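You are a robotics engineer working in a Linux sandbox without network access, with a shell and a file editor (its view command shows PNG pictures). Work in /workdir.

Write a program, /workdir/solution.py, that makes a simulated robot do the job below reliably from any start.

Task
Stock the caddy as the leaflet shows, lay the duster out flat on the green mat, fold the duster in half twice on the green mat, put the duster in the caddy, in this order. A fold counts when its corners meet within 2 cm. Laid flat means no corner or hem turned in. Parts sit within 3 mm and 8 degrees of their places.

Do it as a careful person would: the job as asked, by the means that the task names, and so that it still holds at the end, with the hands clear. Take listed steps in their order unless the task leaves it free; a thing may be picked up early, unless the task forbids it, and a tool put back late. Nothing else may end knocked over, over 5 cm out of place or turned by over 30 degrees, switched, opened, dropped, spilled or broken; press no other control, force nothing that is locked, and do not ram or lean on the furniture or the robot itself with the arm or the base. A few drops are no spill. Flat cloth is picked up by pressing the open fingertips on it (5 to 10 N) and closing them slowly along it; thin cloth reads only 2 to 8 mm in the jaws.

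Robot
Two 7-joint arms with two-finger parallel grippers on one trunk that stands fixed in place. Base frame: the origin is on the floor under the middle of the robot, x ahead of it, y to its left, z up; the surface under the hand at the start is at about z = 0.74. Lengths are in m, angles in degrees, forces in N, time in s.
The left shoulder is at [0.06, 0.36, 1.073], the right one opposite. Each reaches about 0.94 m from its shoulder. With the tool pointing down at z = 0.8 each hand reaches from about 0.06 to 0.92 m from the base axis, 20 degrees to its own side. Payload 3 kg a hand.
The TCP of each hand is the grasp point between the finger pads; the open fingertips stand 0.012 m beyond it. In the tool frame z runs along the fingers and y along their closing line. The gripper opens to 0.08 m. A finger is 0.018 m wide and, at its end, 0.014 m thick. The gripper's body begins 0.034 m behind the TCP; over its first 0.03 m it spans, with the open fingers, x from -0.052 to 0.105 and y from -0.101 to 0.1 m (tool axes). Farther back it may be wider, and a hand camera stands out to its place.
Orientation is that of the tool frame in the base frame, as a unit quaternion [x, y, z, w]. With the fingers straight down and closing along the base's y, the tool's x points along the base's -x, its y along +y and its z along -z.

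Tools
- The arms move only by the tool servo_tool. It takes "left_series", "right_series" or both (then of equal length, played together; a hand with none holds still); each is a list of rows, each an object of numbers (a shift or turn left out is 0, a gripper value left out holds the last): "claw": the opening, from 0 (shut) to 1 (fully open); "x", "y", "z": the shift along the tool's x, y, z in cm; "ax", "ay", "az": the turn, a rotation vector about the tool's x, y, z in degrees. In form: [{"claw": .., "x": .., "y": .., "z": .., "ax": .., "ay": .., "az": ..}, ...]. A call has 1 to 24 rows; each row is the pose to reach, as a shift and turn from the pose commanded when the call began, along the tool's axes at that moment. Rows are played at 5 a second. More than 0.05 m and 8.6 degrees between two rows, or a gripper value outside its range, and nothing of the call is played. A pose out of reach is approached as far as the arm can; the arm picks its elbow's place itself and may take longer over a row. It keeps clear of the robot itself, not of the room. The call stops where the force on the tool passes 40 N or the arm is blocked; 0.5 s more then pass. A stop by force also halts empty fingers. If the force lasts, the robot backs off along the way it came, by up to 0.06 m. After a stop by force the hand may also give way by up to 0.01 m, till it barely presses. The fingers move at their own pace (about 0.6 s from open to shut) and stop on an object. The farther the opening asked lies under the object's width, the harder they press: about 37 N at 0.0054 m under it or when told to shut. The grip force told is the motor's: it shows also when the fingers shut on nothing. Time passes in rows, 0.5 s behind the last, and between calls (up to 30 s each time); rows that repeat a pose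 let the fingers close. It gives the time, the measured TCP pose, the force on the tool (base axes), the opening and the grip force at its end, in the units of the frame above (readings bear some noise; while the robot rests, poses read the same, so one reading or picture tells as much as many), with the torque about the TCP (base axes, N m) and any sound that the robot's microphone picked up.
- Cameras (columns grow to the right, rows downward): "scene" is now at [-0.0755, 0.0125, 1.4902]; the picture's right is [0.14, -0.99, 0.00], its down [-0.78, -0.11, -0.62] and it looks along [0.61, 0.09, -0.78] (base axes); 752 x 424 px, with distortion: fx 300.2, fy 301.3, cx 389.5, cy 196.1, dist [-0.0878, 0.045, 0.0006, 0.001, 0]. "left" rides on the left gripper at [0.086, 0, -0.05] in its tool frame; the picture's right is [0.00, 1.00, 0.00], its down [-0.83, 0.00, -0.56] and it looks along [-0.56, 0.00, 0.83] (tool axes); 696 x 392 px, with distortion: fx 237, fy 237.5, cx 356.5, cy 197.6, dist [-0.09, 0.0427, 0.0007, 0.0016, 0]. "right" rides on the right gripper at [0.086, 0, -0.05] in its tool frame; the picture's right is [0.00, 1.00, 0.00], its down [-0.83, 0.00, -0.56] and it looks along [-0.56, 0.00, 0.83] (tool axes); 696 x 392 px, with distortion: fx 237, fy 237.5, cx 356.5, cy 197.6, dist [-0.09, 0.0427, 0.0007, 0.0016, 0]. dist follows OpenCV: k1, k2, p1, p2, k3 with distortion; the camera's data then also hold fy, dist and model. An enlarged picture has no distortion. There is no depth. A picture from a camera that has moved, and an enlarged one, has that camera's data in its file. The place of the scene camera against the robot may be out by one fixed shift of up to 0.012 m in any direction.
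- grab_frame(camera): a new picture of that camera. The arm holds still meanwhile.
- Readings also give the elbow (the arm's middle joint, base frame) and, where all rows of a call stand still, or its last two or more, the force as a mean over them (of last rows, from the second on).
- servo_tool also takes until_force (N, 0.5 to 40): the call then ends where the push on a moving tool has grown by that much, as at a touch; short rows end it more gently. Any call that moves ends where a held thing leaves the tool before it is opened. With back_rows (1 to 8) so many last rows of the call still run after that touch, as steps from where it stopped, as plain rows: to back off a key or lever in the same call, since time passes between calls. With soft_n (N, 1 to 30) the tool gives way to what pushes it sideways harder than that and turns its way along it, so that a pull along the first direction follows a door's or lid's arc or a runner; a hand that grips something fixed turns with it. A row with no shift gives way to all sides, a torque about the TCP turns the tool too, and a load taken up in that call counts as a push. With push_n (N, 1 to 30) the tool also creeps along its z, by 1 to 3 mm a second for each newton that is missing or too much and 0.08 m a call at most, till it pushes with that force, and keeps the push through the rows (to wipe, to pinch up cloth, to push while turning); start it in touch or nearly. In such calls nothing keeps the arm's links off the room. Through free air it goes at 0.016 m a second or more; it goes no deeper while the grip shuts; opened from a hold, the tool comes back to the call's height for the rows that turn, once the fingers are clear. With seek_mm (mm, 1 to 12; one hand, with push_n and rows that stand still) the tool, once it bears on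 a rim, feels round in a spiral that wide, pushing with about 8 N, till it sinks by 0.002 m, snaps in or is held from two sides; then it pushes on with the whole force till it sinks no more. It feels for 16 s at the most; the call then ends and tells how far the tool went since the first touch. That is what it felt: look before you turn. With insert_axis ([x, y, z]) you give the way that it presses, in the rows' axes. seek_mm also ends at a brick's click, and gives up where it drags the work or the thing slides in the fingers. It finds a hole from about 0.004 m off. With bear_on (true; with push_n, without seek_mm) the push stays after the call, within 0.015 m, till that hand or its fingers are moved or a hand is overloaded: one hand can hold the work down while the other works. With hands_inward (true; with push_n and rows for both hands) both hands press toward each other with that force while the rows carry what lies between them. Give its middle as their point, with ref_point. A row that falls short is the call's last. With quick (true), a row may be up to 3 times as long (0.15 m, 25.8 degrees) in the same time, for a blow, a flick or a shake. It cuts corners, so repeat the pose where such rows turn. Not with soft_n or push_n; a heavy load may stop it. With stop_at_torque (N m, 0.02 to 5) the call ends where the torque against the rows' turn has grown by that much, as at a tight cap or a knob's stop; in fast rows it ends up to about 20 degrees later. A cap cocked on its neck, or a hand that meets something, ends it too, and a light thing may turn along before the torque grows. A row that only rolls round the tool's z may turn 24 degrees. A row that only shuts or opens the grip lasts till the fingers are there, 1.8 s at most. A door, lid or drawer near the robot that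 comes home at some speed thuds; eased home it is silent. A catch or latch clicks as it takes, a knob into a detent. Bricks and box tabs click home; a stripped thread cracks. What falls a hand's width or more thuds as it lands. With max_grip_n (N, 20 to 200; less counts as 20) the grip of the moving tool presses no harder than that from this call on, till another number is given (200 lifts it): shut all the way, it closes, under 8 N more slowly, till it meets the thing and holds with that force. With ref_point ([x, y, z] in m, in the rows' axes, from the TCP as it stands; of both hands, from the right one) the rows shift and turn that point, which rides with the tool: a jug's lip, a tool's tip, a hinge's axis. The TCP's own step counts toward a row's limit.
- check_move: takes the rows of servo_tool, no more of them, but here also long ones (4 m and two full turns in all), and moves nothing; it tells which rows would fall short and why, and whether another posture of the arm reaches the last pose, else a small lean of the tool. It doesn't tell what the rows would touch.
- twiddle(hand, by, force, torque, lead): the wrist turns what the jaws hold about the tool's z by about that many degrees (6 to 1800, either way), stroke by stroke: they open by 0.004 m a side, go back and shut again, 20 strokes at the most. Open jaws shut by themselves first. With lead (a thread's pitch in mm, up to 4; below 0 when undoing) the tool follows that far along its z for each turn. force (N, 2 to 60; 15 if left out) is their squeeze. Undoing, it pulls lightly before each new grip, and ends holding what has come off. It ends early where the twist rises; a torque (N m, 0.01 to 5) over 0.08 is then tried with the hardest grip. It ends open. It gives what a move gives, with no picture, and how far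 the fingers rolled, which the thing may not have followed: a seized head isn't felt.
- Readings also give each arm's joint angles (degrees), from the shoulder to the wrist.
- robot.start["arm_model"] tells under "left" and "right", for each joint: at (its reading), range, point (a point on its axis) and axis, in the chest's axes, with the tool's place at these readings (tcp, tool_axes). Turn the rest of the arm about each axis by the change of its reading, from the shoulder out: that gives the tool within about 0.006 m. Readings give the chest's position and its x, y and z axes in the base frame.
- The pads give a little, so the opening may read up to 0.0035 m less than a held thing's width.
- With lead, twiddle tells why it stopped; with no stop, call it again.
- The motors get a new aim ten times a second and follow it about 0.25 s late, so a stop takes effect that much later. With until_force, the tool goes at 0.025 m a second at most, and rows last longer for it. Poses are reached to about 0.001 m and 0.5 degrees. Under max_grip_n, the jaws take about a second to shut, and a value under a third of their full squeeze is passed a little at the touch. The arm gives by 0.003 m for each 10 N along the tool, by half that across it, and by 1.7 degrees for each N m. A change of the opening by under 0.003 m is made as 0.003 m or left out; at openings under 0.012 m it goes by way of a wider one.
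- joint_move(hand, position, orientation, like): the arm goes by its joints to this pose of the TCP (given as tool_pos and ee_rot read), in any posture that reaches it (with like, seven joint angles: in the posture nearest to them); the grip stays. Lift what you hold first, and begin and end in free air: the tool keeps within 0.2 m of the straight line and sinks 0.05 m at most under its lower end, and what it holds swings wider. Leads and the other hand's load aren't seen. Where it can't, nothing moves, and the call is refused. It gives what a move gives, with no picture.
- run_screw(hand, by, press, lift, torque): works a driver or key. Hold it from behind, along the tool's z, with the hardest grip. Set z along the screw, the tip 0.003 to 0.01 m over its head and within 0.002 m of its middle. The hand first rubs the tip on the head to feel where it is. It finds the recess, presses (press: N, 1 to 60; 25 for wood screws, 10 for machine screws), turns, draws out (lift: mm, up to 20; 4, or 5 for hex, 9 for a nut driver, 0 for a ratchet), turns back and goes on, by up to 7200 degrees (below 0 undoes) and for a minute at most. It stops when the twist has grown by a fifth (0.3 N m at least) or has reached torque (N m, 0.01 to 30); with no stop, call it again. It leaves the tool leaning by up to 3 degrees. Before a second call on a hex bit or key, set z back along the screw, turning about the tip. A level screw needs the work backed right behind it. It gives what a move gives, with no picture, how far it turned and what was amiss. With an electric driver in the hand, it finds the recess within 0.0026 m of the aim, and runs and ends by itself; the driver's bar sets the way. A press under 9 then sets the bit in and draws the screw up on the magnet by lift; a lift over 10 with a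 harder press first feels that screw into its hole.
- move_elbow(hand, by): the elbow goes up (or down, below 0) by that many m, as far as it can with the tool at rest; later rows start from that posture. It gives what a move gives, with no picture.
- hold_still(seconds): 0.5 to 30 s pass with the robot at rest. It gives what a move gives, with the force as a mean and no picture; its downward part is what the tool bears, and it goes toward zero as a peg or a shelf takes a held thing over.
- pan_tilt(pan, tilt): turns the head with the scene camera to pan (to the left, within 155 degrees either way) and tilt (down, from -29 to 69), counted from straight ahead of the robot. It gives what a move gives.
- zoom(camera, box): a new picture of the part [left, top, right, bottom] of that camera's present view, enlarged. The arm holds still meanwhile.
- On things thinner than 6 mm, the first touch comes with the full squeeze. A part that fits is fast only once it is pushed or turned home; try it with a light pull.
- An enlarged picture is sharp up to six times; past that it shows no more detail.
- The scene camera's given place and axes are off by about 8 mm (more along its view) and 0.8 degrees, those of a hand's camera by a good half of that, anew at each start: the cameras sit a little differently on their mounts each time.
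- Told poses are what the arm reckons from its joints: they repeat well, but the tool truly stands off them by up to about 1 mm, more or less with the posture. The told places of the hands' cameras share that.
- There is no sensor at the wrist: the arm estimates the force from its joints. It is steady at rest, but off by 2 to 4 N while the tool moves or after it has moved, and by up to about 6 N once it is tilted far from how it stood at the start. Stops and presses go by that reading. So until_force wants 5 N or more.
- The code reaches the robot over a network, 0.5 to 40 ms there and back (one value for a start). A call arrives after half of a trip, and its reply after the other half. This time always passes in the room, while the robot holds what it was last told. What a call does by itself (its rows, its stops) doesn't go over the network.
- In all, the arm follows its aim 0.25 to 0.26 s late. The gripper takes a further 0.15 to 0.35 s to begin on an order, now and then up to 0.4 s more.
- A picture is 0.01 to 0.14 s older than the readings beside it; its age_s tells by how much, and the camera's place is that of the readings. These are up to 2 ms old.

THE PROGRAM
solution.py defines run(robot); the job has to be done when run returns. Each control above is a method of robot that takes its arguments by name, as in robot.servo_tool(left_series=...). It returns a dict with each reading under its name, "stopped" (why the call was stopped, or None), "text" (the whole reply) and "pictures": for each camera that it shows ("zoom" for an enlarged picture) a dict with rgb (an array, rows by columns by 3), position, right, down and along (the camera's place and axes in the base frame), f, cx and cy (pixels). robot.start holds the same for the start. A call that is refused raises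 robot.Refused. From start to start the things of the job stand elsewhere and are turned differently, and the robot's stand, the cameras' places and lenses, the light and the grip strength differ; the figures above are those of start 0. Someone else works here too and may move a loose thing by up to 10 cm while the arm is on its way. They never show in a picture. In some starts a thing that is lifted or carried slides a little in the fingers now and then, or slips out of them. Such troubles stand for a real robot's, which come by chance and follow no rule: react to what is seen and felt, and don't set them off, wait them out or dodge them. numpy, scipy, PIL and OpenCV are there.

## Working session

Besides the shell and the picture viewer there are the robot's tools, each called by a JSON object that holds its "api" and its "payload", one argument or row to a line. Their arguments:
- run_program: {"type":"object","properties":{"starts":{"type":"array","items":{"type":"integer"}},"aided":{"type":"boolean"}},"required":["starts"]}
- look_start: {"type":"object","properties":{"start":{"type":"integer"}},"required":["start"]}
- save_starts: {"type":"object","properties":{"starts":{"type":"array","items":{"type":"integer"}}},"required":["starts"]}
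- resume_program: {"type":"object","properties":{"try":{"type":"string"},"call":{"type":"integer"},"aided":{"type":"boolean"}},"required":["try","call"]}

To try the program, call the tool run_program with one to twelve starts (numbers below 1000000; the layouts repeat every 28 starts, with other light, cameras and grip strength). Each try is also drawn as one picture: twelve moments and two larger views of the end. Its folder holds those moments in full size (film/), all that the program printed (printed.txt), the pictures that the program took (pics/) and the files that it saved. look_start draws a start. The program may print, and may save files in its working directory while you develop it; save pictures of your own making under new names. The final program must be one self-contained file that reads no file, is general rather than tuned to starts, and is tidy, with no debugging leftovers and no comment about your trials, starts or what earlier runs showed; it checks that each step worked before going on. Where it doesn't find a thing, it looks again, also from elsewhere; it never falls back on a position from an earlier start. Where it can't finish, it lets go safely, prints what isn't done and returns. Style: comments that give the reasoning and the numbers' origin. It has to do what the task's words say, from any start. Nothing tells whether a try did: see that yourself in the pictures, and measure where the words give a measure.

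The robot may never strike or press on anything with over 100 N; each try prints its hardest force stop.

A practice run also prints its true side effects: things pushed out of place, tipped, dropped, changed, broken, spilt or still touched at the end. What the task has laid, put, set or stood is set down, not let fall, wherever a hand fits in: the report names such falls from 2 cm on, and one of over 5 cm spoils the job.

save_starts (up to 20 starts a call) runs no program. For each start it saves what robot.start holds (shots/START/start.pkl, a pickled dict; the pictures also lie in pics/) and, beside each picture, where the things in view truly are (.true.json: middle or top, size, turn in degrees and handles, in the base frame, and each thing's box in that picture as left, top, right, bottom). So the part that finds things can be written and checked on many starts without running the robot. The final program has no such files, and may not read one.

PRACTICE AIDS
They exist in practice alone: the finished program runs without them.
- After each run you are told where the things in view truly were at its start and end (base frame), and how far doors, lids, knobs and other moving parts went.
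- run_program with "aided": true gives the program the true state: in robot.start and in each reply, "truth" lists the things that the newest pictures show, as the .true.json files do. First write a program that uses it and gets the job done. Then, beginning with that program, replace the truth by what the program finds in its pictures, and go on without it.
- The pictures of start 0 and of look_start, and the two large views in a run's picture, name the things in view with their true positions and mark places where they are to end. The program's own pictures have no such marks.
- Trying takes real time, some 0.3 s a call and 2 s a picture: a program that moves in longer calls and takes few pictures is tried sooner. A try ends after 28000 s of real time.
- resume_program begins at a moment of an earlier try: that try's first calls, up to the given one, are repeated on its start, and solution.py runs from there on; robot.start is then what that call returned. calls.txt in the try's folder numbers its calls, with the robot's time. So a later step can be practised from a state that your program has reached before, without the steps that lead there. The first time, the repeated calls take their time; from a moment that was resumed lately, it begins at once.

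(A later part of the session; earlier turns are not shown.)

View /workdir/view/m.png

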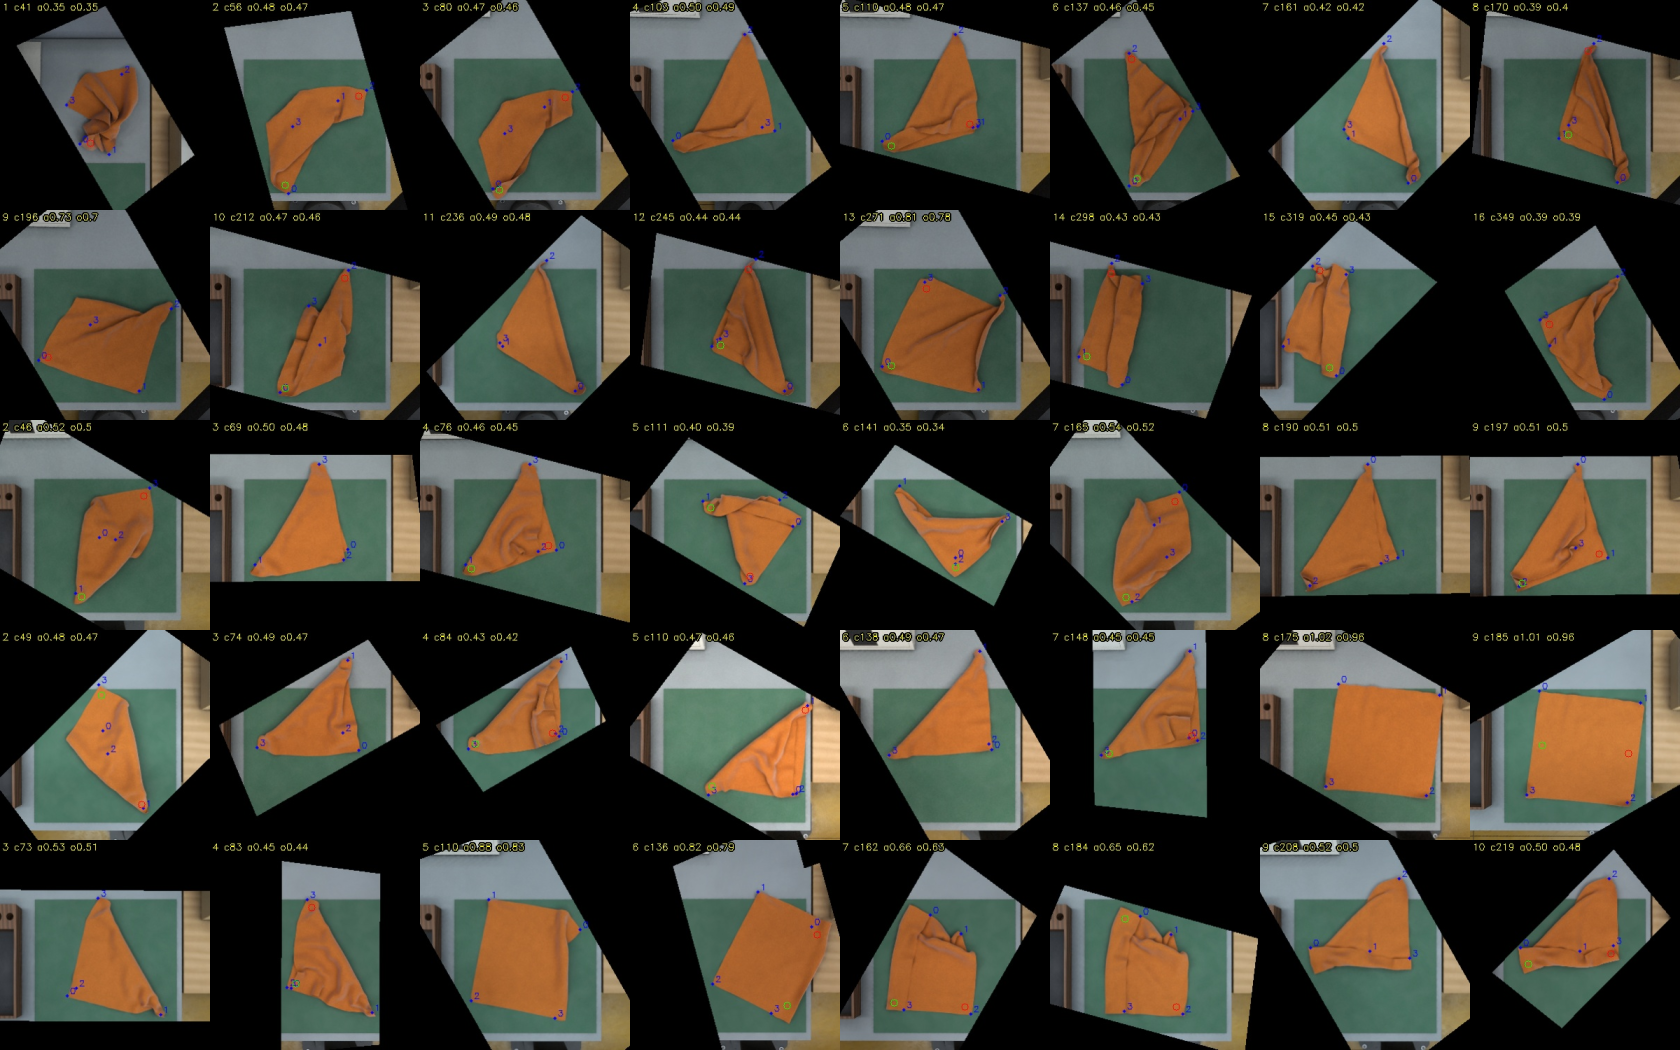

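```bash
cd /workdir && wc -l src/*.py && cat src/00_head.py src/10_geometry.py src/20_camera.py src/30_arm.py
```

```text
    70 src/00_head.py
    67 src/10_geometry.py
    94 src/20_camera.py
   343 src/30_arm.py
   111 src/40_table.py
   142 src/45_caddy.py
   232 src/50_parts.py
   326 src/55_stock.py
   128 src/60_outline.py
   529 src/65_duster.py
  2042 total
"""Stock the guitar care caddy, then lay out, fold and stow the duster.

Everything is worked out in the table's frame: its origin lies on the table top under the middle
of the green mat, x points away from the robot, y towards the caddy and z up. Lengths are in m and
angles in degrees, except that joint angles are in radians.
"""
import itertools
import math
from collections import namedtuple

import cv2
import numpy as np
from scipy import ndimage
from scipy.optimize import least_squares
from scipy.spatial.transform import Rotation, Slerp

HANDS = ("left", "right")
UP = np.array([0.0, 0.0, 1.0])

# From the robot's description.
TABLE_HEIGHT = 0.74
FULL_OPENING = 0.08
TIP = 0.012                                   # the fingertips stand this far beyond the TCP
CAMERA = np.array([0.086, 0.0, -0.05])        # a hand's camera in the tool frame
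ROW_SHIFT, ROW_TURN, ROWS = 0.045, 7.8, 24    # a little under the limits of servo_tool

# Sizes of the things of the job, measured in close pictures and by touch.
MAT_HALF = np.array([0.16, 0.17])
MAT_TOP = 0.002
TABLE = np.array([[-0.18, -0.185], [0.47, 0.515]])   # its near right corner and its far left one
RIM = 0.03                                    # height of the caddy
FELT = 0.006                                  # height of the caddy's floor
CADDY_HALF = np.array([0.128, 0.105])
SIDE = 0.25                                   # the duster is a square


class Unfinished(Exception):
    """A step of the job can't be done."""


# Colours relative to the grey of the table under the same light.
WHITE, BLACK, GRAPHITE = (1.2, 1.15, 1.1), (0.27, 0.26, 0.26), (0.42, 0.42, 0.43)
YELLOW, BRASS, RED, BLUE = (1.1, 0.85, 0.28), (0.8, 0.63, 0.3), (0.8, 0.3, 0.27), (0.33, 0.5, 0.8)
BLACK_TOP, WHITE_TOP = (BLACK, (0.48, 0.48, 0.48)), (WHITE, (1.6, 1.55, 1.5))
RED_TOP, BLUE_TOP = (RED, (1.3, 0.68, 0.64)), (BLUE, (0.6, 0.85, 1.25))
BORE = (0.19, 0.11, 0.03), (0.2, 0.17, 0.11), (0.6, 0.6, 0.6)

# The parts in the leaflet's order, which fills the row of holes from left to right. `hole` is the
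# place along that row, `grip` the TCP's height over the part's foot, `top` the colours of its upper
# end, and `sections` its body and cap as (from height, to height, half width, colour).
Part = namedtuple("Part", "name hole grip square top sections")
PARTS = [
    Part("guitar polish bottle", 0.0820, 0.063, False, BLACK_TOP, [(0, 0.063, 0.016, WHITE), (0.0713, 0.090, 0.0098, BLACK)]),
    Part("fret oil bottle", 0.0408, 0.052, False, BLACK_TOP, [(0, 0.052, 0.013, YELLOW), (0.0584, 0.074, 0.008, BLACK)]),
    Part("string wax stick", 0.0064, 0.058, False, RED_TOP, [(0, 0.068, 0.009, RED)]),
    Part("soundhole humidifier", -0.0253, 0.060, True, BLUE_TOP, [(0, 0.074, 0.0105, BLUE)]),
    Part("brass slide", -0.0600, 0.052, False, BORE, [(0, 0.060, 0.012, BRASS)]),
    Part("graphite tube", -0.0917, 0.056, False, WHITE_TOP, [(0, 0.038, 0.0075, GRAPHITE), (0.0426, 0.054, 0.0047, WHITE)]),
]
HOLE_ROW = 0.100                              # from the caddy's middle towards its far end
PLAY = 0.001                                  # a hole is this much wider than its part, each side


def girth(part):
    """Half the part's width."""
    return part.sections[0][2]


def stature(part):
    return part.sections[-1][1]

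# ---------------------------------------------------------------------------------- geometry

def unit(v):
    return np.asarray(v, float) / np.linalg.norm(v)


def length(v):
    return float(np.linalg.norm(v))


def at(xy, z):
    return np.array([xy[0], xy[1], z], float)


def way(degrees):
    return np.array([math.cos(math.radians(degrees)), math.sin(math.radians(degrees))])


def heading(v):
    return math.degrees(math.atan2(v[1], v[0]))


def leftward(v):
    return np.array([-v[1], v[0]])


def wrap(degrees, period=360):
    return (degrees + period / 2) % period - period / 2


def spin(degrees, axis=UP):
    return Rotation.from_rotvec(np.radians(degrees) * unit(axis)).as_matrix()


def angle_between(a, b):
    return math.degrees(Rotation.from_matrix(a.T @ b).magnitude())


def downward(side, lean=0.0):
    """Tool axes with the fingers down and the camera towards the heading `side`.

    `lean` tips the fingers towards the camera's side. It turns about the closing line, so both
    fingers stay level and can still grip an upright thing or press on the mat together."""
    return spin(side) @ spin(-lean, [0, 1, 0]) @ np.diag([1.0, -1.0, -1.0])


class Solid:
    """A box, or a cylinder along its third axis, that the arms keep clear of."""

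    def __init__(self, centre, half, axes=np.eye(3), rod=False):
        self.centre, self.half, self.axes, self.rod = np.array(centre), np.array(half), axes, rod

    def distance(self, points):
        local = np.abs((points - self.centre) @ self.axes)
        if self.rod:
            local[..., 0] = local[..., 1] = np.hypot(local[..., 0], local[..., 1])
        out = local - self.half
        if self.rod:
            out = out[..., 1:]
        return np.linalg.norm(np.maximum(out, 0), axis=-1) + np.minimum(out.max(-1), 0)


def block(x, y, top):
    """The box that stands on the table between these x and these y."""
    return Solid([np.mean(x), np.mean(y), top / 2], [np.ptp(x) / 2, np.ptp(y) / 2, top / 2])


# ----------------------------------------------------------------------------------- cameras

class View:
    """A picture with its camera's place and axes (right, down, along) and the table's grey in it."""

    def __init__(self, camera, picture, position, axes, grey, opening):
        self.camera, self.picture, self.position, self.axes, self.grey = camera, picture, position, axes, grey
        self.rgb = np.asarray(picture["rgb"], np.float32)
        self.focal = np.array([picture["f"], picture.get("fy", picture["f"])])
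        self.middle = np.array([picture["cx"], picture["cy"]])
        self.dist = picture.get("dist", [0.0] * 5)
        self.shades = np.log(cv2.GaussianBlur(self.rgb, (0, 0), 0.6) / np.float32(grey) + 0.08)
        self.likenesses = {}
        self.opening = opening

    def pixels(self, points):
        """Where the points show in the picture, and whether they do."""
        local = (np.asarray(points) - self.position) @ self.axes
        depth = np.maximum(local[..., 2], 1e-3)
        x, y = local[..., 0] / depth, local[..., 1] / depth
        k1, k2, p1, p2 = self.dist[:4]
        r2 = x * x + y * y
        k = 1 + k1 * r2 + k2 * r2 * r2
        uv = np.stack([x * k + 2 * p1 * x * y + p2 * (r2 + 2 * x * x),
                       y * k + p1 * (r2 + 2 * y * y) + 2 * p2 * x * y], -1) * self.focal + self.middle
        seen = (local[..., 2] > 0.02) & (uv >= 0).all(-1) & (uv <= np.array(self.rgb.shape[1::-1]) - 1).all(-1)
        if self.camera in HANDS:
            # The fingers, 0.105 from the camera, begin 17 degrees below its axis, and the body at 37.
            seen &= y < np.where(np.abs(x) < self.opening / 2 / 0.105, math.tan(math.radians(36)), math.tan(math.radians(15.5)))
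        return uv, seen

    def colours(self, points, image=None):
        """The colours at these points (or the values of another image of the same size)."""
        image = self.rgb if image is None else image
        uv, seen = self.pixels(points)
        layers = image.reshape(image.shape[:2] + (-1,))
        values = np.stack([ndimage.map_coordinates(layers[..., i], [uv[..., 1], uv[..., 0]], order=1, mode="nearest")
                           for i in range(layers.shape[2])], -1)
        return (values if image.ndim == 3 else values[..., 0]), seen

    def likeness(self, colour):
        """From 0 to 1 for each pixel. Shade changes brightness far more than hue, so hue counts more."""
        if colour not in self.likenesses:
            off = self.shades - np.log(np.float32(colour) + 0.08)
            light = off.mean(-1)
            hue = np.linalg.norm(off - light[..., None], axis=-1)
            coloured = np.ptp(colour) > 0.2 * max(colour)
            self.likenesses[colour] = 1 / (1 + (light / (0.55 if coloured else 0.35)) ** 4 + (hue / (0.22 if coloured else 0.1)) ** 4)
        return self.likenesses[colour]


def level_grid(centre, half, z, step):
    """Points on a level plane; rows run along x and columns along y."""
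    half = np.broadcast_to(half, 2)
    x, y = (centre[i] + np.arange(-round(half[i] / step), round(half[i] / step) + 1) * step for i in (0, 1))
    return np.stack(np.broadcast_arrays(x[:, None], y[None, :], z), -1).astype(float)


def blobs(mask):
    """The connected parts of a mask, largest first."""
    labels, count = ndimage.label(mask)
    order = np.argsort(-np.bincount(labels.ravel(), minlength=count + 1)[1:])
    return (labels == i + 1 for i in order)


def edge_offsets(view, points, normals, reach, signal, contrast, run=0.003):
    """How far along its normal from each point `signal` of the colour falls; NaN where it doesn't.

    The profile is averaged over `run` either way along the edge, against the grain of the picture."""
    steps = np.linspace(-reach, reach, 41)
    along = np.cross(normals, UP)[:, None, None] * np.linspace(-run, run, 5)[None, None, :, None]
    rgb, seen = view.colours(points[:, None, None] + normals[:, None, None] * steps[None, :, None, None] + along)
    profiles = signal(rgb).mean(2)
    offsets = np.full(len(points), np.nan)
    for i, profile in enumerate(profiles):
        inside, outside = np.median(profile[:7]), np.median(profile[-7:])
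        level = profile - (inside + outside) / 2
        falls = np.flatnonzero((level[:-1] > 0) & (level[1:] <= 0))
        if seen[i].all() and inside - outside > contrast and len(falls) == 1:
            j = falls[0]
            offsets[i] = steps[j] + (steps[1] - steps[0]) * level[j] / (level[j] - level[j + 1])
    return offsets


def greenness(rgb):
    """High on the mat, and about nil on all that borders on it: grey table, wood, floor, duster."""
    return np.maximum(0, 2 * rgb[..., 1] - rgb[..., 0] - np.maximum(rgb[..., 0], rgb[..., 2]))


def soften(misses):
    """Residuals whose squares grow ever more slowly beyond 1, so that stray points count little."""
    return np.sign(misses) * np.sqrt(np.log1p(misses ** 2))


# -------------------------------------------------------------------------------------- arms

def hand_points(opening):
    """Points on the outside of the gripper in the tool frame, close enough to meet a thin tube.

    The body is 0.064 thick; only its plug and the camera stand out to the told limits."""
    body = itertools.product(np.linspace(-0.032, 0.032, 6), np.linspace(-0.101, 0.101, 17), [-0.034])
    shoulders = itertools.product([-0.032, 0.032], np.linspace(-0.101, 0.101, 5), [-0.1])
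    plug = itertools.product([-0.052], [-0.03, 0.0, 0.03], [-0.045, -0.1])
    camera = itertools.product([0.05, 0.065, 0.08, 0.093, 0.105], [-0.024, -0.008, 0.008, 0.024], [-0.034])
    profile = [(0, TIP), (0.007, TIP), (0.014, TIP), (0.014, -0.004), (0.021, -0.015), (0.028, -0.025)]
    fingers = [(x, s * (opening / 2 + y), z) for x in (-0.009, 0, 0.009) for s in (-1, 1) for y, z in profile]
    return np.array([*body, *shoulders, *plug, *camera, (0.112, 0, -0.07), *fingers])


class Arm:
    """Kinematics of one arm from robot.start["arm_model"], for many postures at once."""

    # Balls that fill the hand and the wrist: x, y, z in the tool frame, and the radius.
    HAND_BALLS = np.array([[0, 0, -0.012, 0.026], [0.086, 0, -0.055, 0.028], [-0.035, 0, -0.075, 0.02]]
                          + [[0, y, -0.066, 0.036] for y in (-0.07, -0.035, 0, 0.035, 0.07)]
                          + [[0, 0, -0.13, 0.05], [0, 0, -0.185, 0.055], [0, 0, -0.24, 0.055]])
    RADII = np.r_[HAND_BALLS[:, 3], 0.075, 0.07, 0.065, 0.065, 0.08, 0.07, 0.07, 0.08]
    # The robot gives the wrist and the forearm's end this much more room, and may stall an arm for it.
    BERTHS = np.r_[[0] * len(HAND_BALLS), 0.042, 0.025, [0] * 6]

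    def __init__(self, model, origin, axes):
        self.zero = np.radians(model["at"])
        self.low, self.high = np.radians(model["range"]).T
        self.points = np.array(model["point"]) @ axes.T + origin
        self.axes = np.array([unit(axes @ a) for a in model["axis"]])
        self.tcp = axes @ model["tcp"] + origin
        self.tool = Rotation.from_matrix(axes @ np.transpose(model["tool_axes"])).as_matrix()
        self.shoulder = self.points[0]

    def forward(self, q):
        """TCP, tool axes, and the point and axis of each joint."""
        turn, shift = np.tile(np.eye(3), (len(q), 1, 1)), np.zeros((len(q), 3))
        points, axes = np.zeros((2, len(q), 7, 3))
        for i in range(7):
            points[:, i], axes[:, i] = turn @ self.points[i] + shift, turn @ self.axes[i]
            cross, by = np.cross(np.eye(3), self.axes[i]), (q[:, i] - self.zero[i])[:, None, None]
            turn = turn @ (np.eye(3) + np.sin(by) * cross + (1 - np.cos(by)) * (cross @ cross))
            shift = points[:, i] - turn @ self.points[i]
        return turn @ self.tcp + shift, turn @ self.tool, points, axes

    def guess(self, p, R):
        """The elbow-up posture, swung towards p and rolled towards R."""
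        q = np.tile(np.radians([0.0, 15, 0, 125, 0, 40, 0]), (len(p), 1))
        tcp, tool, _, axes = (a[0] for a in self.forward(q[:1]))
        out = p - self.shoulder
        swing = wrap(np.degrees(np.arctan2(out[:, 1], out[:, 0])) - heading(tcp - self.shoulder))
        roll = np.degrees(np.arctan2(R[:, 1, 1], R[:, 0, 1])) - heading(tool[:, 1]) - swing
        middle = np.degrees(self.low[6] + self.high[6]) / 2
        q[:, 0] = np.radians(swing * np.sign(axes[0, 2]))
        q[:, 6] = np.radians(middle + wrap(roll * np.sign(axes[6, 2]) - middle))
        return q

    def solve(self, p, R, q, steps=12):
        """Postures near q that bring the tool to p and R, and by how much they miss.

        Damped least squares; the spare freedom keeps the elbow upright, as the robot does."""
        for _ in range(steps):
            q = np.clip(q, self.low, self.high)
            tcp, tool, points, axes = self.forward(q)
            miss = np.c_[p - tcp, 0.3 * Rotation.from_matrix(R @ tool.transpose(0, 2, 1)).as_rotvec()]
            J = np.concatenate([np.cross(axes, tcp[:, None] - points), 0.3 * axes], 2).transpose(0, 2, 1)
            wish = -0.3 * q * [0, 0, 1, 0, 0, 0, 0]
            step = np.linalg.solve(J @ J.transpose(0, 2, 1) + 3e-4 * np.eye(6), miss[..., None] - J @ wish[..., None])
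            step = (J.transpose(0, 2, 1) @ step)[..., 0] + wish
            q = q + step / np.maximum(1, np.abs(step).max(1) / 0.4)[:, None]
        return np.clip(q, self.low, self.high), np.linalg.norm(miss, axis=1)

    def strain(self, q):
        """0 in the free range; 1 for each joint at its limit or for an elbow all but straight."""
        low = np.where(np.arange(7) == 3, np.radians(30), self.low)
        room = np.degrees(np.minimum(q - low, self.high - q)) / [15, 15, 15, 9, 15, 15, 20]
        return (np.maximum(0, 1 - room) ** 2).sum(-1)

    def balls(self, q):
        """Centres of the balls that fill the arm, from the fingers up to the shoulder."""
        tcp, tool, points, _ = self.forward(q)
        shoulder, upper, elbow, wrist = points[:, 0], points[:, 2], points[:, 3], points[:, 5]
        links = [wrist + (elbow - wrist) * f for f in (0, 0.25, 0.5, 0.75, 1)]
        links += [shoulder + (upper - shoulder) * f for f in (0.8, 0.4, 0)]
        return np.concatenate([tcp[:, None] + self.HAND_BALLS[:, :3] @ tool.transpose(0, 2, 1), np.stack(links, 1)], 1)


def arms_apart(balls, others):
    """The gap between two arms for each pair of postures, and what the berths leave of it."""
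    gaps = np.linalg.norm(balls[:, :, None] - others[:, None], axis=-1) - Arm.RADII[:, None] - Arm.RADII
    return gaps.min((1, 2)), (gaps - np.maximum(Arm.BERTHS[:, None], Arm.BERTHS)).min((1, 2))


def other(hand):
    return HANDS[hand == "left"]


class Rig:
    """The robot as seen from the table: readings, pictures, planning and moves."""

    def __init__(self, robot):
        self.robot, self.last = robot, robot.start
        self.mounts = {hand: np.zeros(6) for hand in HANDS}   # each camera's shift and turn off its told place
        self.greys = {camera: np.full(3, 140.0) for camera in HANDS + ("scene",)}
        self.loads = {hand: np.zeros((0, 3)) for hand in HANDS}   # points of what a hand holds, in its frame
        self.solids = {}
        self.set_frame(np.array([0, 0, TABLE_HEIGHT]), np.eye(3))

    def set_frame(self, origin, axes):
        self.origin, self.axes = origin, axes
        start = self.robot.start
        chest = axes.T @ (start["chest position"] - origin), axes.T @ np.transpose(start["chest axes"])
        self.arms = {hand: Arm(start["arm_model"][hand], *chest) for hand in HANDS}

    def shift_frame(self, shift, turn):
        self.set_frame(self.origin + self.axes @ shift, self.axes @ spin(turn))

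    def call(self, name, **arguments):
        try:
            reply = getattr(self.robot, name)(**arguments)
        except self.robot.Refused as refusal:
            return {"stopped": "refused: %s" % refusal}
        if "left_tool_pos" in reply:
            self.last = reply
        return reply

    # Readings and pictures.

    def pose(self, hand):
        return (self.axes.T @ (self.last[hand + "_tool_pos"] - self.origin),
                self.axes.T @ Rotation.from_quat(self.last[hand + "_ee_rot"]).as_matrix())

    def joints(self, hand):
        return np.radians(self.last[hand + "_joint angles"])[None]

    def opening(self, hand):
        return self.last[hand + "_width"]

    def force(self, hand):
        return self.axes.T @ self.last[hand + "_ft_force"]

    def view(self, camera, picture):
        position = self.axes.T @ (picture["position"] - self.origin)
        axes = self.axes.T @ np.stack([picture[k] for k in ("right", "down", "along")], 1)
        if camera in HANDS:
            mount = self.mounts[camera]
            position, axes = position + axes @ mount[:3], axes @ Rotation.from_rotvec(mount[3:]).as_matrix()
        return View(camera, picture, position, axes, self.greys[camera], self.opening(camera) if camera in HANDS else 0)

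    def look(self, camera):
        return self.view(camera, self.call("grab_frame", camera=camera)["pictures"][camera])

    def zoom(self, view, points):
        """An enlargement of the part of `view` that holds these points."""
        uv = view.pixels(np.reshape(points, (-1, 3)))[0]
        size = np.array(view.rgb.shape[1::-1])
        low = np.clip(uv.min(0), 0, size - 20)
        box = np.r_[low, np.clip(uv.max(0), low + 20, size)]
        return self.view(view.camera, self.call("zoom", camera=view.camera, box=box.tolist())["pictures"]["zoom"])

    # Planning.

    def clearance(self, hand, q, opening, ignore=()):
        """For each posture, the smallest gap between this arm and the things in the room."""
        arm = self.arms[hand]
        tcp, tool = arm.forward(q)[:2]
        points = tcp[:, None] + np.r_[hand_points(opening), self.loads[hand]] @ tool.transpose(0, 2, 1)
        balls = arm.balls(q)[:, 8:-3]
        gap = np.full(len(q), 0.1)
        for name, solid in self.solids.items():
            if name not in ignore:
                gap = np.minimum(gap, (solid.distance(balls) - arm.RADII[8:-3]).min(1))
                near = solid.distance(tcp) < 0.2
                gap[near] = np.minimum(gap[near], solid.distance(points[near]).min(1))
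        return gap

    def weigh(self, hand, paths, opening=FULL_OPENING, ignore=(), start=None):
        """Cost and postures of each path (a list of poses); a cost over 10 rules a path out.

        The cost rises to 5.5 as joints near their limits, and to 10 as a gap shrinks from 25 mm to nil."""
        arm = self.arms[hand]
        P, R = (np.array([[pose[i] for pose in path] for path in paths]) for i in (0, 1))
        q = arm.guess(P[:, 0], R[:, 0]) if start is None else np.repeat(start, len(P), 0)
        postures, cost = [], np.zeros(len(P))
        for k in range(P.shape[1]):
            q, miss = arm.solve(P[:, k], R[:, k], q, 12 if k else 25)
            tight = np.maximum(0, 1 - self.clearance(hand, q, opening, ignore) / 0.025)
            cost = np.maximum(cost, 5.5 * np.tanh(1.3 * arm.strain(q)) + 3000 * np.maximum(0, miss - 0.001) + 10 * tight ** 2)
            postures.append(q)
        return cost, np.stack(postures, 1)

    def effort(self, hand, q):
        """A small cost for how far the joints have to go to these postures."""
        return 0.2 * np.abs(q - self.joints(hand)).max(-1)

    # Moves.

    def play(self, tracks, **options):
        """Send rows of (position, axes, opening or None) for one hand or both; None unless stopped."""
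        for first in range(0, max(map(len, tracks.values())), ROWS):
            series = {}
            for hand, track in tracks.items():
                p0, R0 = self.pose(hand)
                if length(track[first][0] - p0) > 0.049 or angle_between(track[first][1], R0) > 8.4:
                    return "the %s arm has fallen short" % hand
                series[hand + "_series"] = rows = []
                for p, R, opening in track[first:first + ROWS]:
                    step = np.r_[100 * R0.T @ (p - p0), Rotation.from_matrix(R0.T @ R).as_rotvec(degrees=True)]
                    rows.append(dict(zip(("x", "y", "z", "ax", "ay", "az"), step.tolist())))
                    if opening is not None:
                        rows[-1]["claw"] = float(np.clip(opening / FULL_OPENING, 0, 1))
            stopped = self.call("servo_tool", **series, **options)["stopped"]
            if stopped:
                return stopped
        return None

    def glide(self, paths, speed=0.2, opening=None, ease=2, rest=0, **options):
        """Go through the poses of each hand's path in step, gathering speed over `ease` rows."""
        paths = {hand: [self.pose(hand)] + list(path) for hand, path in paths.items()}
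        spans = np.max([[max(length(b[0] - a[0]) / min(speed / 5, ROW_SHIFT), angle_between(a[1], b[1]) / ROW_TURN, 1e-3)
                         for a, b in zip(path, path[1:])] for path in paths.values()], 0)
        marks = np.r_[0, np.cumsum(spans)]
        count = math.ceil(marks[-1]) + 2 * (ease - 1)
        pace = np.minimum(ease, np.minimum(np.arange(1, count + 1), np.arange(count, 0, -1)))
        times = np.minimum(np.cumsum(pace) / pace.sum(), 1) * marks[-1]
        times = np.r_[times, [marks[-1]] * rest]
        tracks = {}
        for hand, path in paths.items():
            positions = np.stack([np.interp(times, marks, [p[i] for p, _ in path]) for i in range(3)], 1)
            axes = Slerp(marks, Rotation.from_matrix([R for _, R in path]))(times).as_matrix()
            tracks[hand] = [(p, R, opening) for p, R in zip(positions, axes)]
        return self.play(tracks, **options)

    def route(self, hand, goal, posture, floor=0.0, opening=FULL_OPENING):
        """Poses that lead to the goal over everything in the way, and their smallest gap.

        The hand rises, crosses as the joints would (which keeps the wrist's roll in range and the
        hand off its own shoulder) and comes down. The lowest crossing with room to spare is taken;
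        if there is none, as along the wall, the hand is drawn in towards its shoulder on the way."""
        arm, (p, R), least, best = self.arms[hand], self.pose(hand), np.inf, None
        others = self.arms[other(hand)].balls(self.joints(other(hand)))
        for pull, height in itertools.product((0, 0.08, 0.16), floor + np.array([0, 0.03, 0.06, 0.1, 0.14, 0.19, 0.24, 0.3, 0.36])):
            ends = np.array([at(p, max(p[2], height)), at(goal[0], max(goal[0][2], height))])
            q = arm.solve(ends, np.array([R, goal[1]]), np.r_[self.joints(hand), posture[None]])[0]
            share = np.linspace(0, 1, 13)[:, None]
            q = q[0] + (q[1] - q[0]) * share
            tcp, tool = arm.forward(q)[:2]
            tcp += pull * np.minimum(1, 4 * np.minimum(share, 1 - share)) * unit(arm.shoulder - ends.mean(0))
            tcp[:, 2] = ends[0, 2] + (ends[1, 2] - ends[0, 2]) * share[:, 0]
            q, miss = arm.solve(tcp, tool, q, 6)
            gaps = np.minimum(self.clearance(hand, q, opening), arms_apart(arm.balls(q), others)[1])
            gaps -= 3 * miss
            want = length(np.maximum(0, 0.025 - gaps))
            if want < least - 0.002:
                least, best = want, (list(zip(tcp, tool)) + [goal], gaps.min())
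            if not want:
                break
        return best

    def travel(self, hand, goal, posture=None, floor=0.0, opening=None, speed=0.22, alone=True):
        """Bring the tool to the goal through free air. The other arm makes way: at once if this one
        is to work alone, and else if it has to."""
        if posture is None:
            posture = self.weigh(hand, [[goal]])[1][0, 0]
        for attempt in range(3):
            span = max(self.opening(hand), opening or 0)
            path, gap = self.route(hand, goal, posture, floor, span)
            if (alone or gap < 0.015 or attempt) and not self.parked(other(hand)) and not len(self.loads[other(hand)]):
                self.park(other(hand))
                path = self.route(hand, goal, posture, floor, span)[0]
            if "left the tool" in (self.glide({hand: path}, speed, opening) or ""):
                return False
            if self.reached(hand, goal):
                return True
        return False

    def reached(self, hand, goal, within=0.005):
        p, R = self.pose(hand)
        return length(p - goal[0]) < within and angle_between(R, goal[1]) < 3

    def parking(self, hand):
        """A pose out to the arm's own side, higher than the leaflets, the tallest things about, and
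        far enough out for the upper arm to lean forward: upright, the shoulder's joints may swap roles."""
        swing = heading(self.axes[0]) + (60 if hand == "left" else -60)
        return at(self.arms[hand].shoulder[:2] + 0.62 * way(swing), 0.32), downward(swing + 180)

    def parked(self, hand):
        return length(self.pose(hand)[0] - self.parking(hand)[0]) < 0.03

    def park(self, hand):
        goal = self.parking(hand)
        for attempt in range(3):
            if self.parked(hand):
                break
            if attempt:
                # The robot stalls an arm that is too near the other one, till the hands part.
                (p, R), (q, S) = self.pose(hand), self.pose(other(hand))
                away = at(0.04 * unit((p - q)[:2]), 0.02)
                self.glide({hand: [(p + away, R)], other(hand): [(q + away * [-1, -1, 1], S)]}, 0.1)
            posture = self.weigh(hand, [[goal]])[1][0, 0]
            self.glide({hand: self.route(hand, goal, posture, opening=self.opening(hand))[0]}, 0.22)
            self.straighten(hand, 0.6)

    def straighten(self, hand, within):
        """Set the elbow upright again, as the plans have it, if it has wandered and there is room."""
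        q = self.joints(hand)
        upright = self.weigh(hand, [[self.pose(hand)]])[1][0]
        between = q + (upright - q) * np.linspace(0, 1, 9)[:, None]
        if np.abs(upright - q).max() > within and self.clearance(hand, between, self.opening(hand)).min() > 0.04:
            self.call("joint_move", hand=hand, position=self.last[hand + "_tool_pos"], orientation=self.last[hand + "_ee_rot"],
                      like=np.degrees(upright[0]).tolist())

    def set_opening(self, hands, opening, rows=4):
        """The fingers begin up to 0.75 s late, so the pose is repeated till they are there."""
        rows = [{"claw": float(opening / FULL_OPENING)}] * rows
        return self.call("servo_tool", **{hand + "_series": rows for hand in hands})["stopped"]


def vantage(target, distance, side, lean):
    """The tool's pose from which its camera has the target in the middle of its free field.

    That field runs from the picture's top (-6 degrees off the tool's z) to the fingers (50)."""
    R = downward(side, lean)
    sight = R @ [-math.sin(math.radians(22)), 0, math.cos(math.radians(22))]
    return np.asarray(target) - distance * sight - R @ CAMERA, R


def look_from(rig, hands, target, distance, sides=range(0, 360, 15), leans=(22, 10, 0), opening=None):
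    """Look at the target from the first of the leans that comes easily to one of these hands."""
    options = []
    for hand in hands:
        poses = [vantage(target, distance, side, lean) for lean in leans for side in sides]
        cost, q = rig.weigh(hand, [[pose] for pose in poses])
        cost += rig.effort(hand, q[:, 0]) + 0.8 * np.repeat(np.arange(len(leans)), len(sides))
        i = np.argmin(cost)
        options.append((cost[i], hand, poses[i], q[i, 0]))
    _, hand, pose, posture = min(options, key=lambda option: option[0])
    rig.park(other(hand))
    rig.travel(hand, pose, posture, opening=opening)
    return rig.look(hand)
```

```bash
cd /workdir && cat src/60_outline.py
```

```text
# ------------------------------------------------------------------------ seeing the duster

def on_table(points, margin=0.0):
    xy = np.asarray(points)[..., :2]
    return ((xy > TABLE[0] + margin) & (xy < TABLE[1] - margin)).all(-1)


def orange(view, points, caddy):
    """Which of the points show the duster's colour, and which show at all.

    The limit lies halfway between the duster and the mat or table. Wood is nearer to it in hue, so
    the test is stricter on the caddy's walls and on the benches."""
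    shades, seen = view.colours(points, view.shades)
    red, green, blue = np.moveaxis(shades, -1, 0)
    wood = ~on_table(points) | caddy.walls(points, 0.012)
    return seen & (red - green > np.where(wood, 0.47, 0.22)) & (green - blue > np.where(wood, 0.3, 0.08)), seen


# A pointed place of the outline, the way from it into the cloth, and the chance that it is a corner.
Tip = namedtuple("Tip", "point inward chance")


class Shape:
    """The duster as seen from above: its outline, counter-clockwise and with a point every
    millimetre, and the tightest box round it."""

    def __init__(self, outline, whole, view):
        ring = outline if cv2.contourArea(outline.astype(np.float32), True) > 0 else outline[::-1]
        ring = ndimage.gaussian_filter1d(ring, 0.8, axis=0, mode="wrap")
        marks = np.cumsum(np.linalg.norm(ring - np.roll(ring, 1, 0), axis=1))
        self.outline = np.stack([np.interp(np.arange(0, marks[-1], 0.001), marks, ring[:, i], period=marks[-1]) for i in (0, 1)], 1)
        self.whole, self.view = whole, view
        points = self.outline.astype(np.float32) * 1000
        moments = cv2.moments(points)
        self.area = moments["m00"] / 1e6
        self.middle = np.array([moments["m10"], moments["m01"]]) / moments["m00"] / 1000
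        box = cv2.boxPoints(cv2.minAreaRect(points)).astype(float) / 1000
        self.box = np.array(sorted(box, key=lambda corner: heading(corner - box.mean(0))))
        self.corners = self.frame()
        self.sides = sides(self.corners)
        self.middles = self.corners + self.sides / 2
        self.lengths = np.linalg.norm(self.sides, axis=1)
        self.shortfalls = np.array([length(corner - self.nearest(corner)) for corner in self.corners])

    def nearest(self, point):
        return self.outline[np.argmin(np.linalg.norm(self.outline - point, axis=1))]

    def point(self, index):
        return self.outline[index % len(self.outline)]

    def bends(self, reach):
        """By how much the outline turns left at each point, over `reach` mm either way."""
        a, b = self.outline - np.roll(self.outline, reach, 0), np.roll(self.outline, -reach, 0) - self.outline
        return np.degrees(np.arctan2(a[:, 0] * b[:, 1] - a[:, 1] * b[:, 0], (a * b).sum(1)))

    def signs(self, index, held):
        """What speaks for a corner of the duster at this point of the outline."""
        point = self.point(index)
        trailing = lately_held = 0.0
        if held is not None:
            chord = held[-1] - held[0]
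            share = np.clip((self.outline - held[0]) @ chord / (chord @ chord + 1e-9), 0, 1)
            depths = np.linalg.norm(self.outline - held[0] - share[:, None] * chord, axis=1)
            trailing = math.exp((depths[index] - depths.max()) / 0.025)
            lately_held = math.exp(-np.linalg.norm(held - point, axis=1).min() / 0.04)
        far = np.clip((np.linalg.norm(self.outline - point, axis=1).max() - 0.28) / 0.05, 0, 1)
        square = math.exp(-sum(((self.bends(reach)[index] - 88) / 30) ** 2 for reach in (8, 25)) / 2)
        return np.array([1, trailing, lately_held, far, square])

    def tips(self, held):
        bends, tips = self.bends(12), []
        for index in np.flatnonzero((bends > 35) & (bends == ndimage.maximum_filter1d(bends, 25, mode="wrap"))):
            inward = leftward(unit(self.point(index + 22) - self.point(index - 22)))
            tips.append(Tip(self.point(index), inward, 1 / (1 + math.exp(-self.signs(index, held) @ [-2.2, 3.2, 3.0, 1.5, 1.5]))))
        return tips

    def frame(self):
        """Where the straight lines along the four sides meet: the corners as they would lie if none
        of them curled."""
        normals, offsets = [], []
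        for corner, side in zip(self.box, sides(self.box)):
            along, inward = (self.outline - corner) @ unit(side), (self.outline - corner) @ leftward(unit(side))
            middle = (np.abs(along / length(side) - 0.5) < 0.33) & (inward < 0.04)
            slope, start = np.polyfit(along[middle], inward[middle], 1) if middle.sum() > 20 else (0, 0)
            normals.append(leftward(unit(side)) - slope * unit(side))
            offsets.append(normals[-1] @ corner + start)
        return np.array([np.linalg.lstsq([normals[i - 1], normals[i]], [offsets[i - 1], offsets[i]], rcond=None)[0] for i in range(4)])

    def facing(self, direction):
        """The number of the side that faces this way."""
        return int(np.argmax(self.sides @ leftward(direction) / self.lengths))


def sides(corners):
    """From each corner to the next."""
    return np.roll(corners, -1, 0) - corners


def shape_in(view, caddy, middle, half, step):
    """The largest orange patch within `half` of this place, if it is large enough to be the duster."""
    grid = level_grid(middle, half, MAT_TOP + 0.002, step)
    mask, seen = orange(view, grid, caddy)
    patch = next(blobs(ndimage.binary_opening(mask, iterations=2)), None)
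    if patch is None or patch.sum() * step ** 2 < 0.004:
        return None
    patch = ndimage.binary_dilation(patch, iterations=3, mask=mask)   # gives the corners their tips back
    outline = max(cv2.findContours(patch.astype(np.uint8), cv2.RETR_EXTERNAL, cv2.CHAIN_APPROX_NONE)[0], key=len)[:, 0]
    whole = not (patch & ~ndimage.binary_erosion(seen, iterations=2)).any()
    return Shape(grid[outline[:, 1], outline[:, 0], :2], whole, view)


def find_duster(rig, caddy, expected):
    """Look straight down on the duster: where it is expected, and else all over the table."""
    places = [expected, [0.12, 0], [0.3, 0], [0, 0.3], [0, -0.15], [0.2, 0.3]]
    for _ in range(9):
        if not places:
            break
        view = look_from(rig, HANDS, at(places.pop(0), 0), 0.42, opening=FULL_OPENING)
        shape = shape_in(view, caddy, [0.12, 0.1], [0.36, 0.5], 0.003)
        if shape and shape.whole:
            low, high = shape.outline.min(0) - 0.02, shape.outline.max(0) + 0.02
            enlarged = rig.zoom(view, [at(point + 0.02 * unit(point - shape.middle), 0) for point in shape.outline[::5]])
            return shape_in(enlarged, caddy, (low + high) / 2, (high - low) / 2, 0.001) or shape
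        if shape:
            places.insert(0, shape.middle)
    raise Unfinished("the duster can't be found")
```

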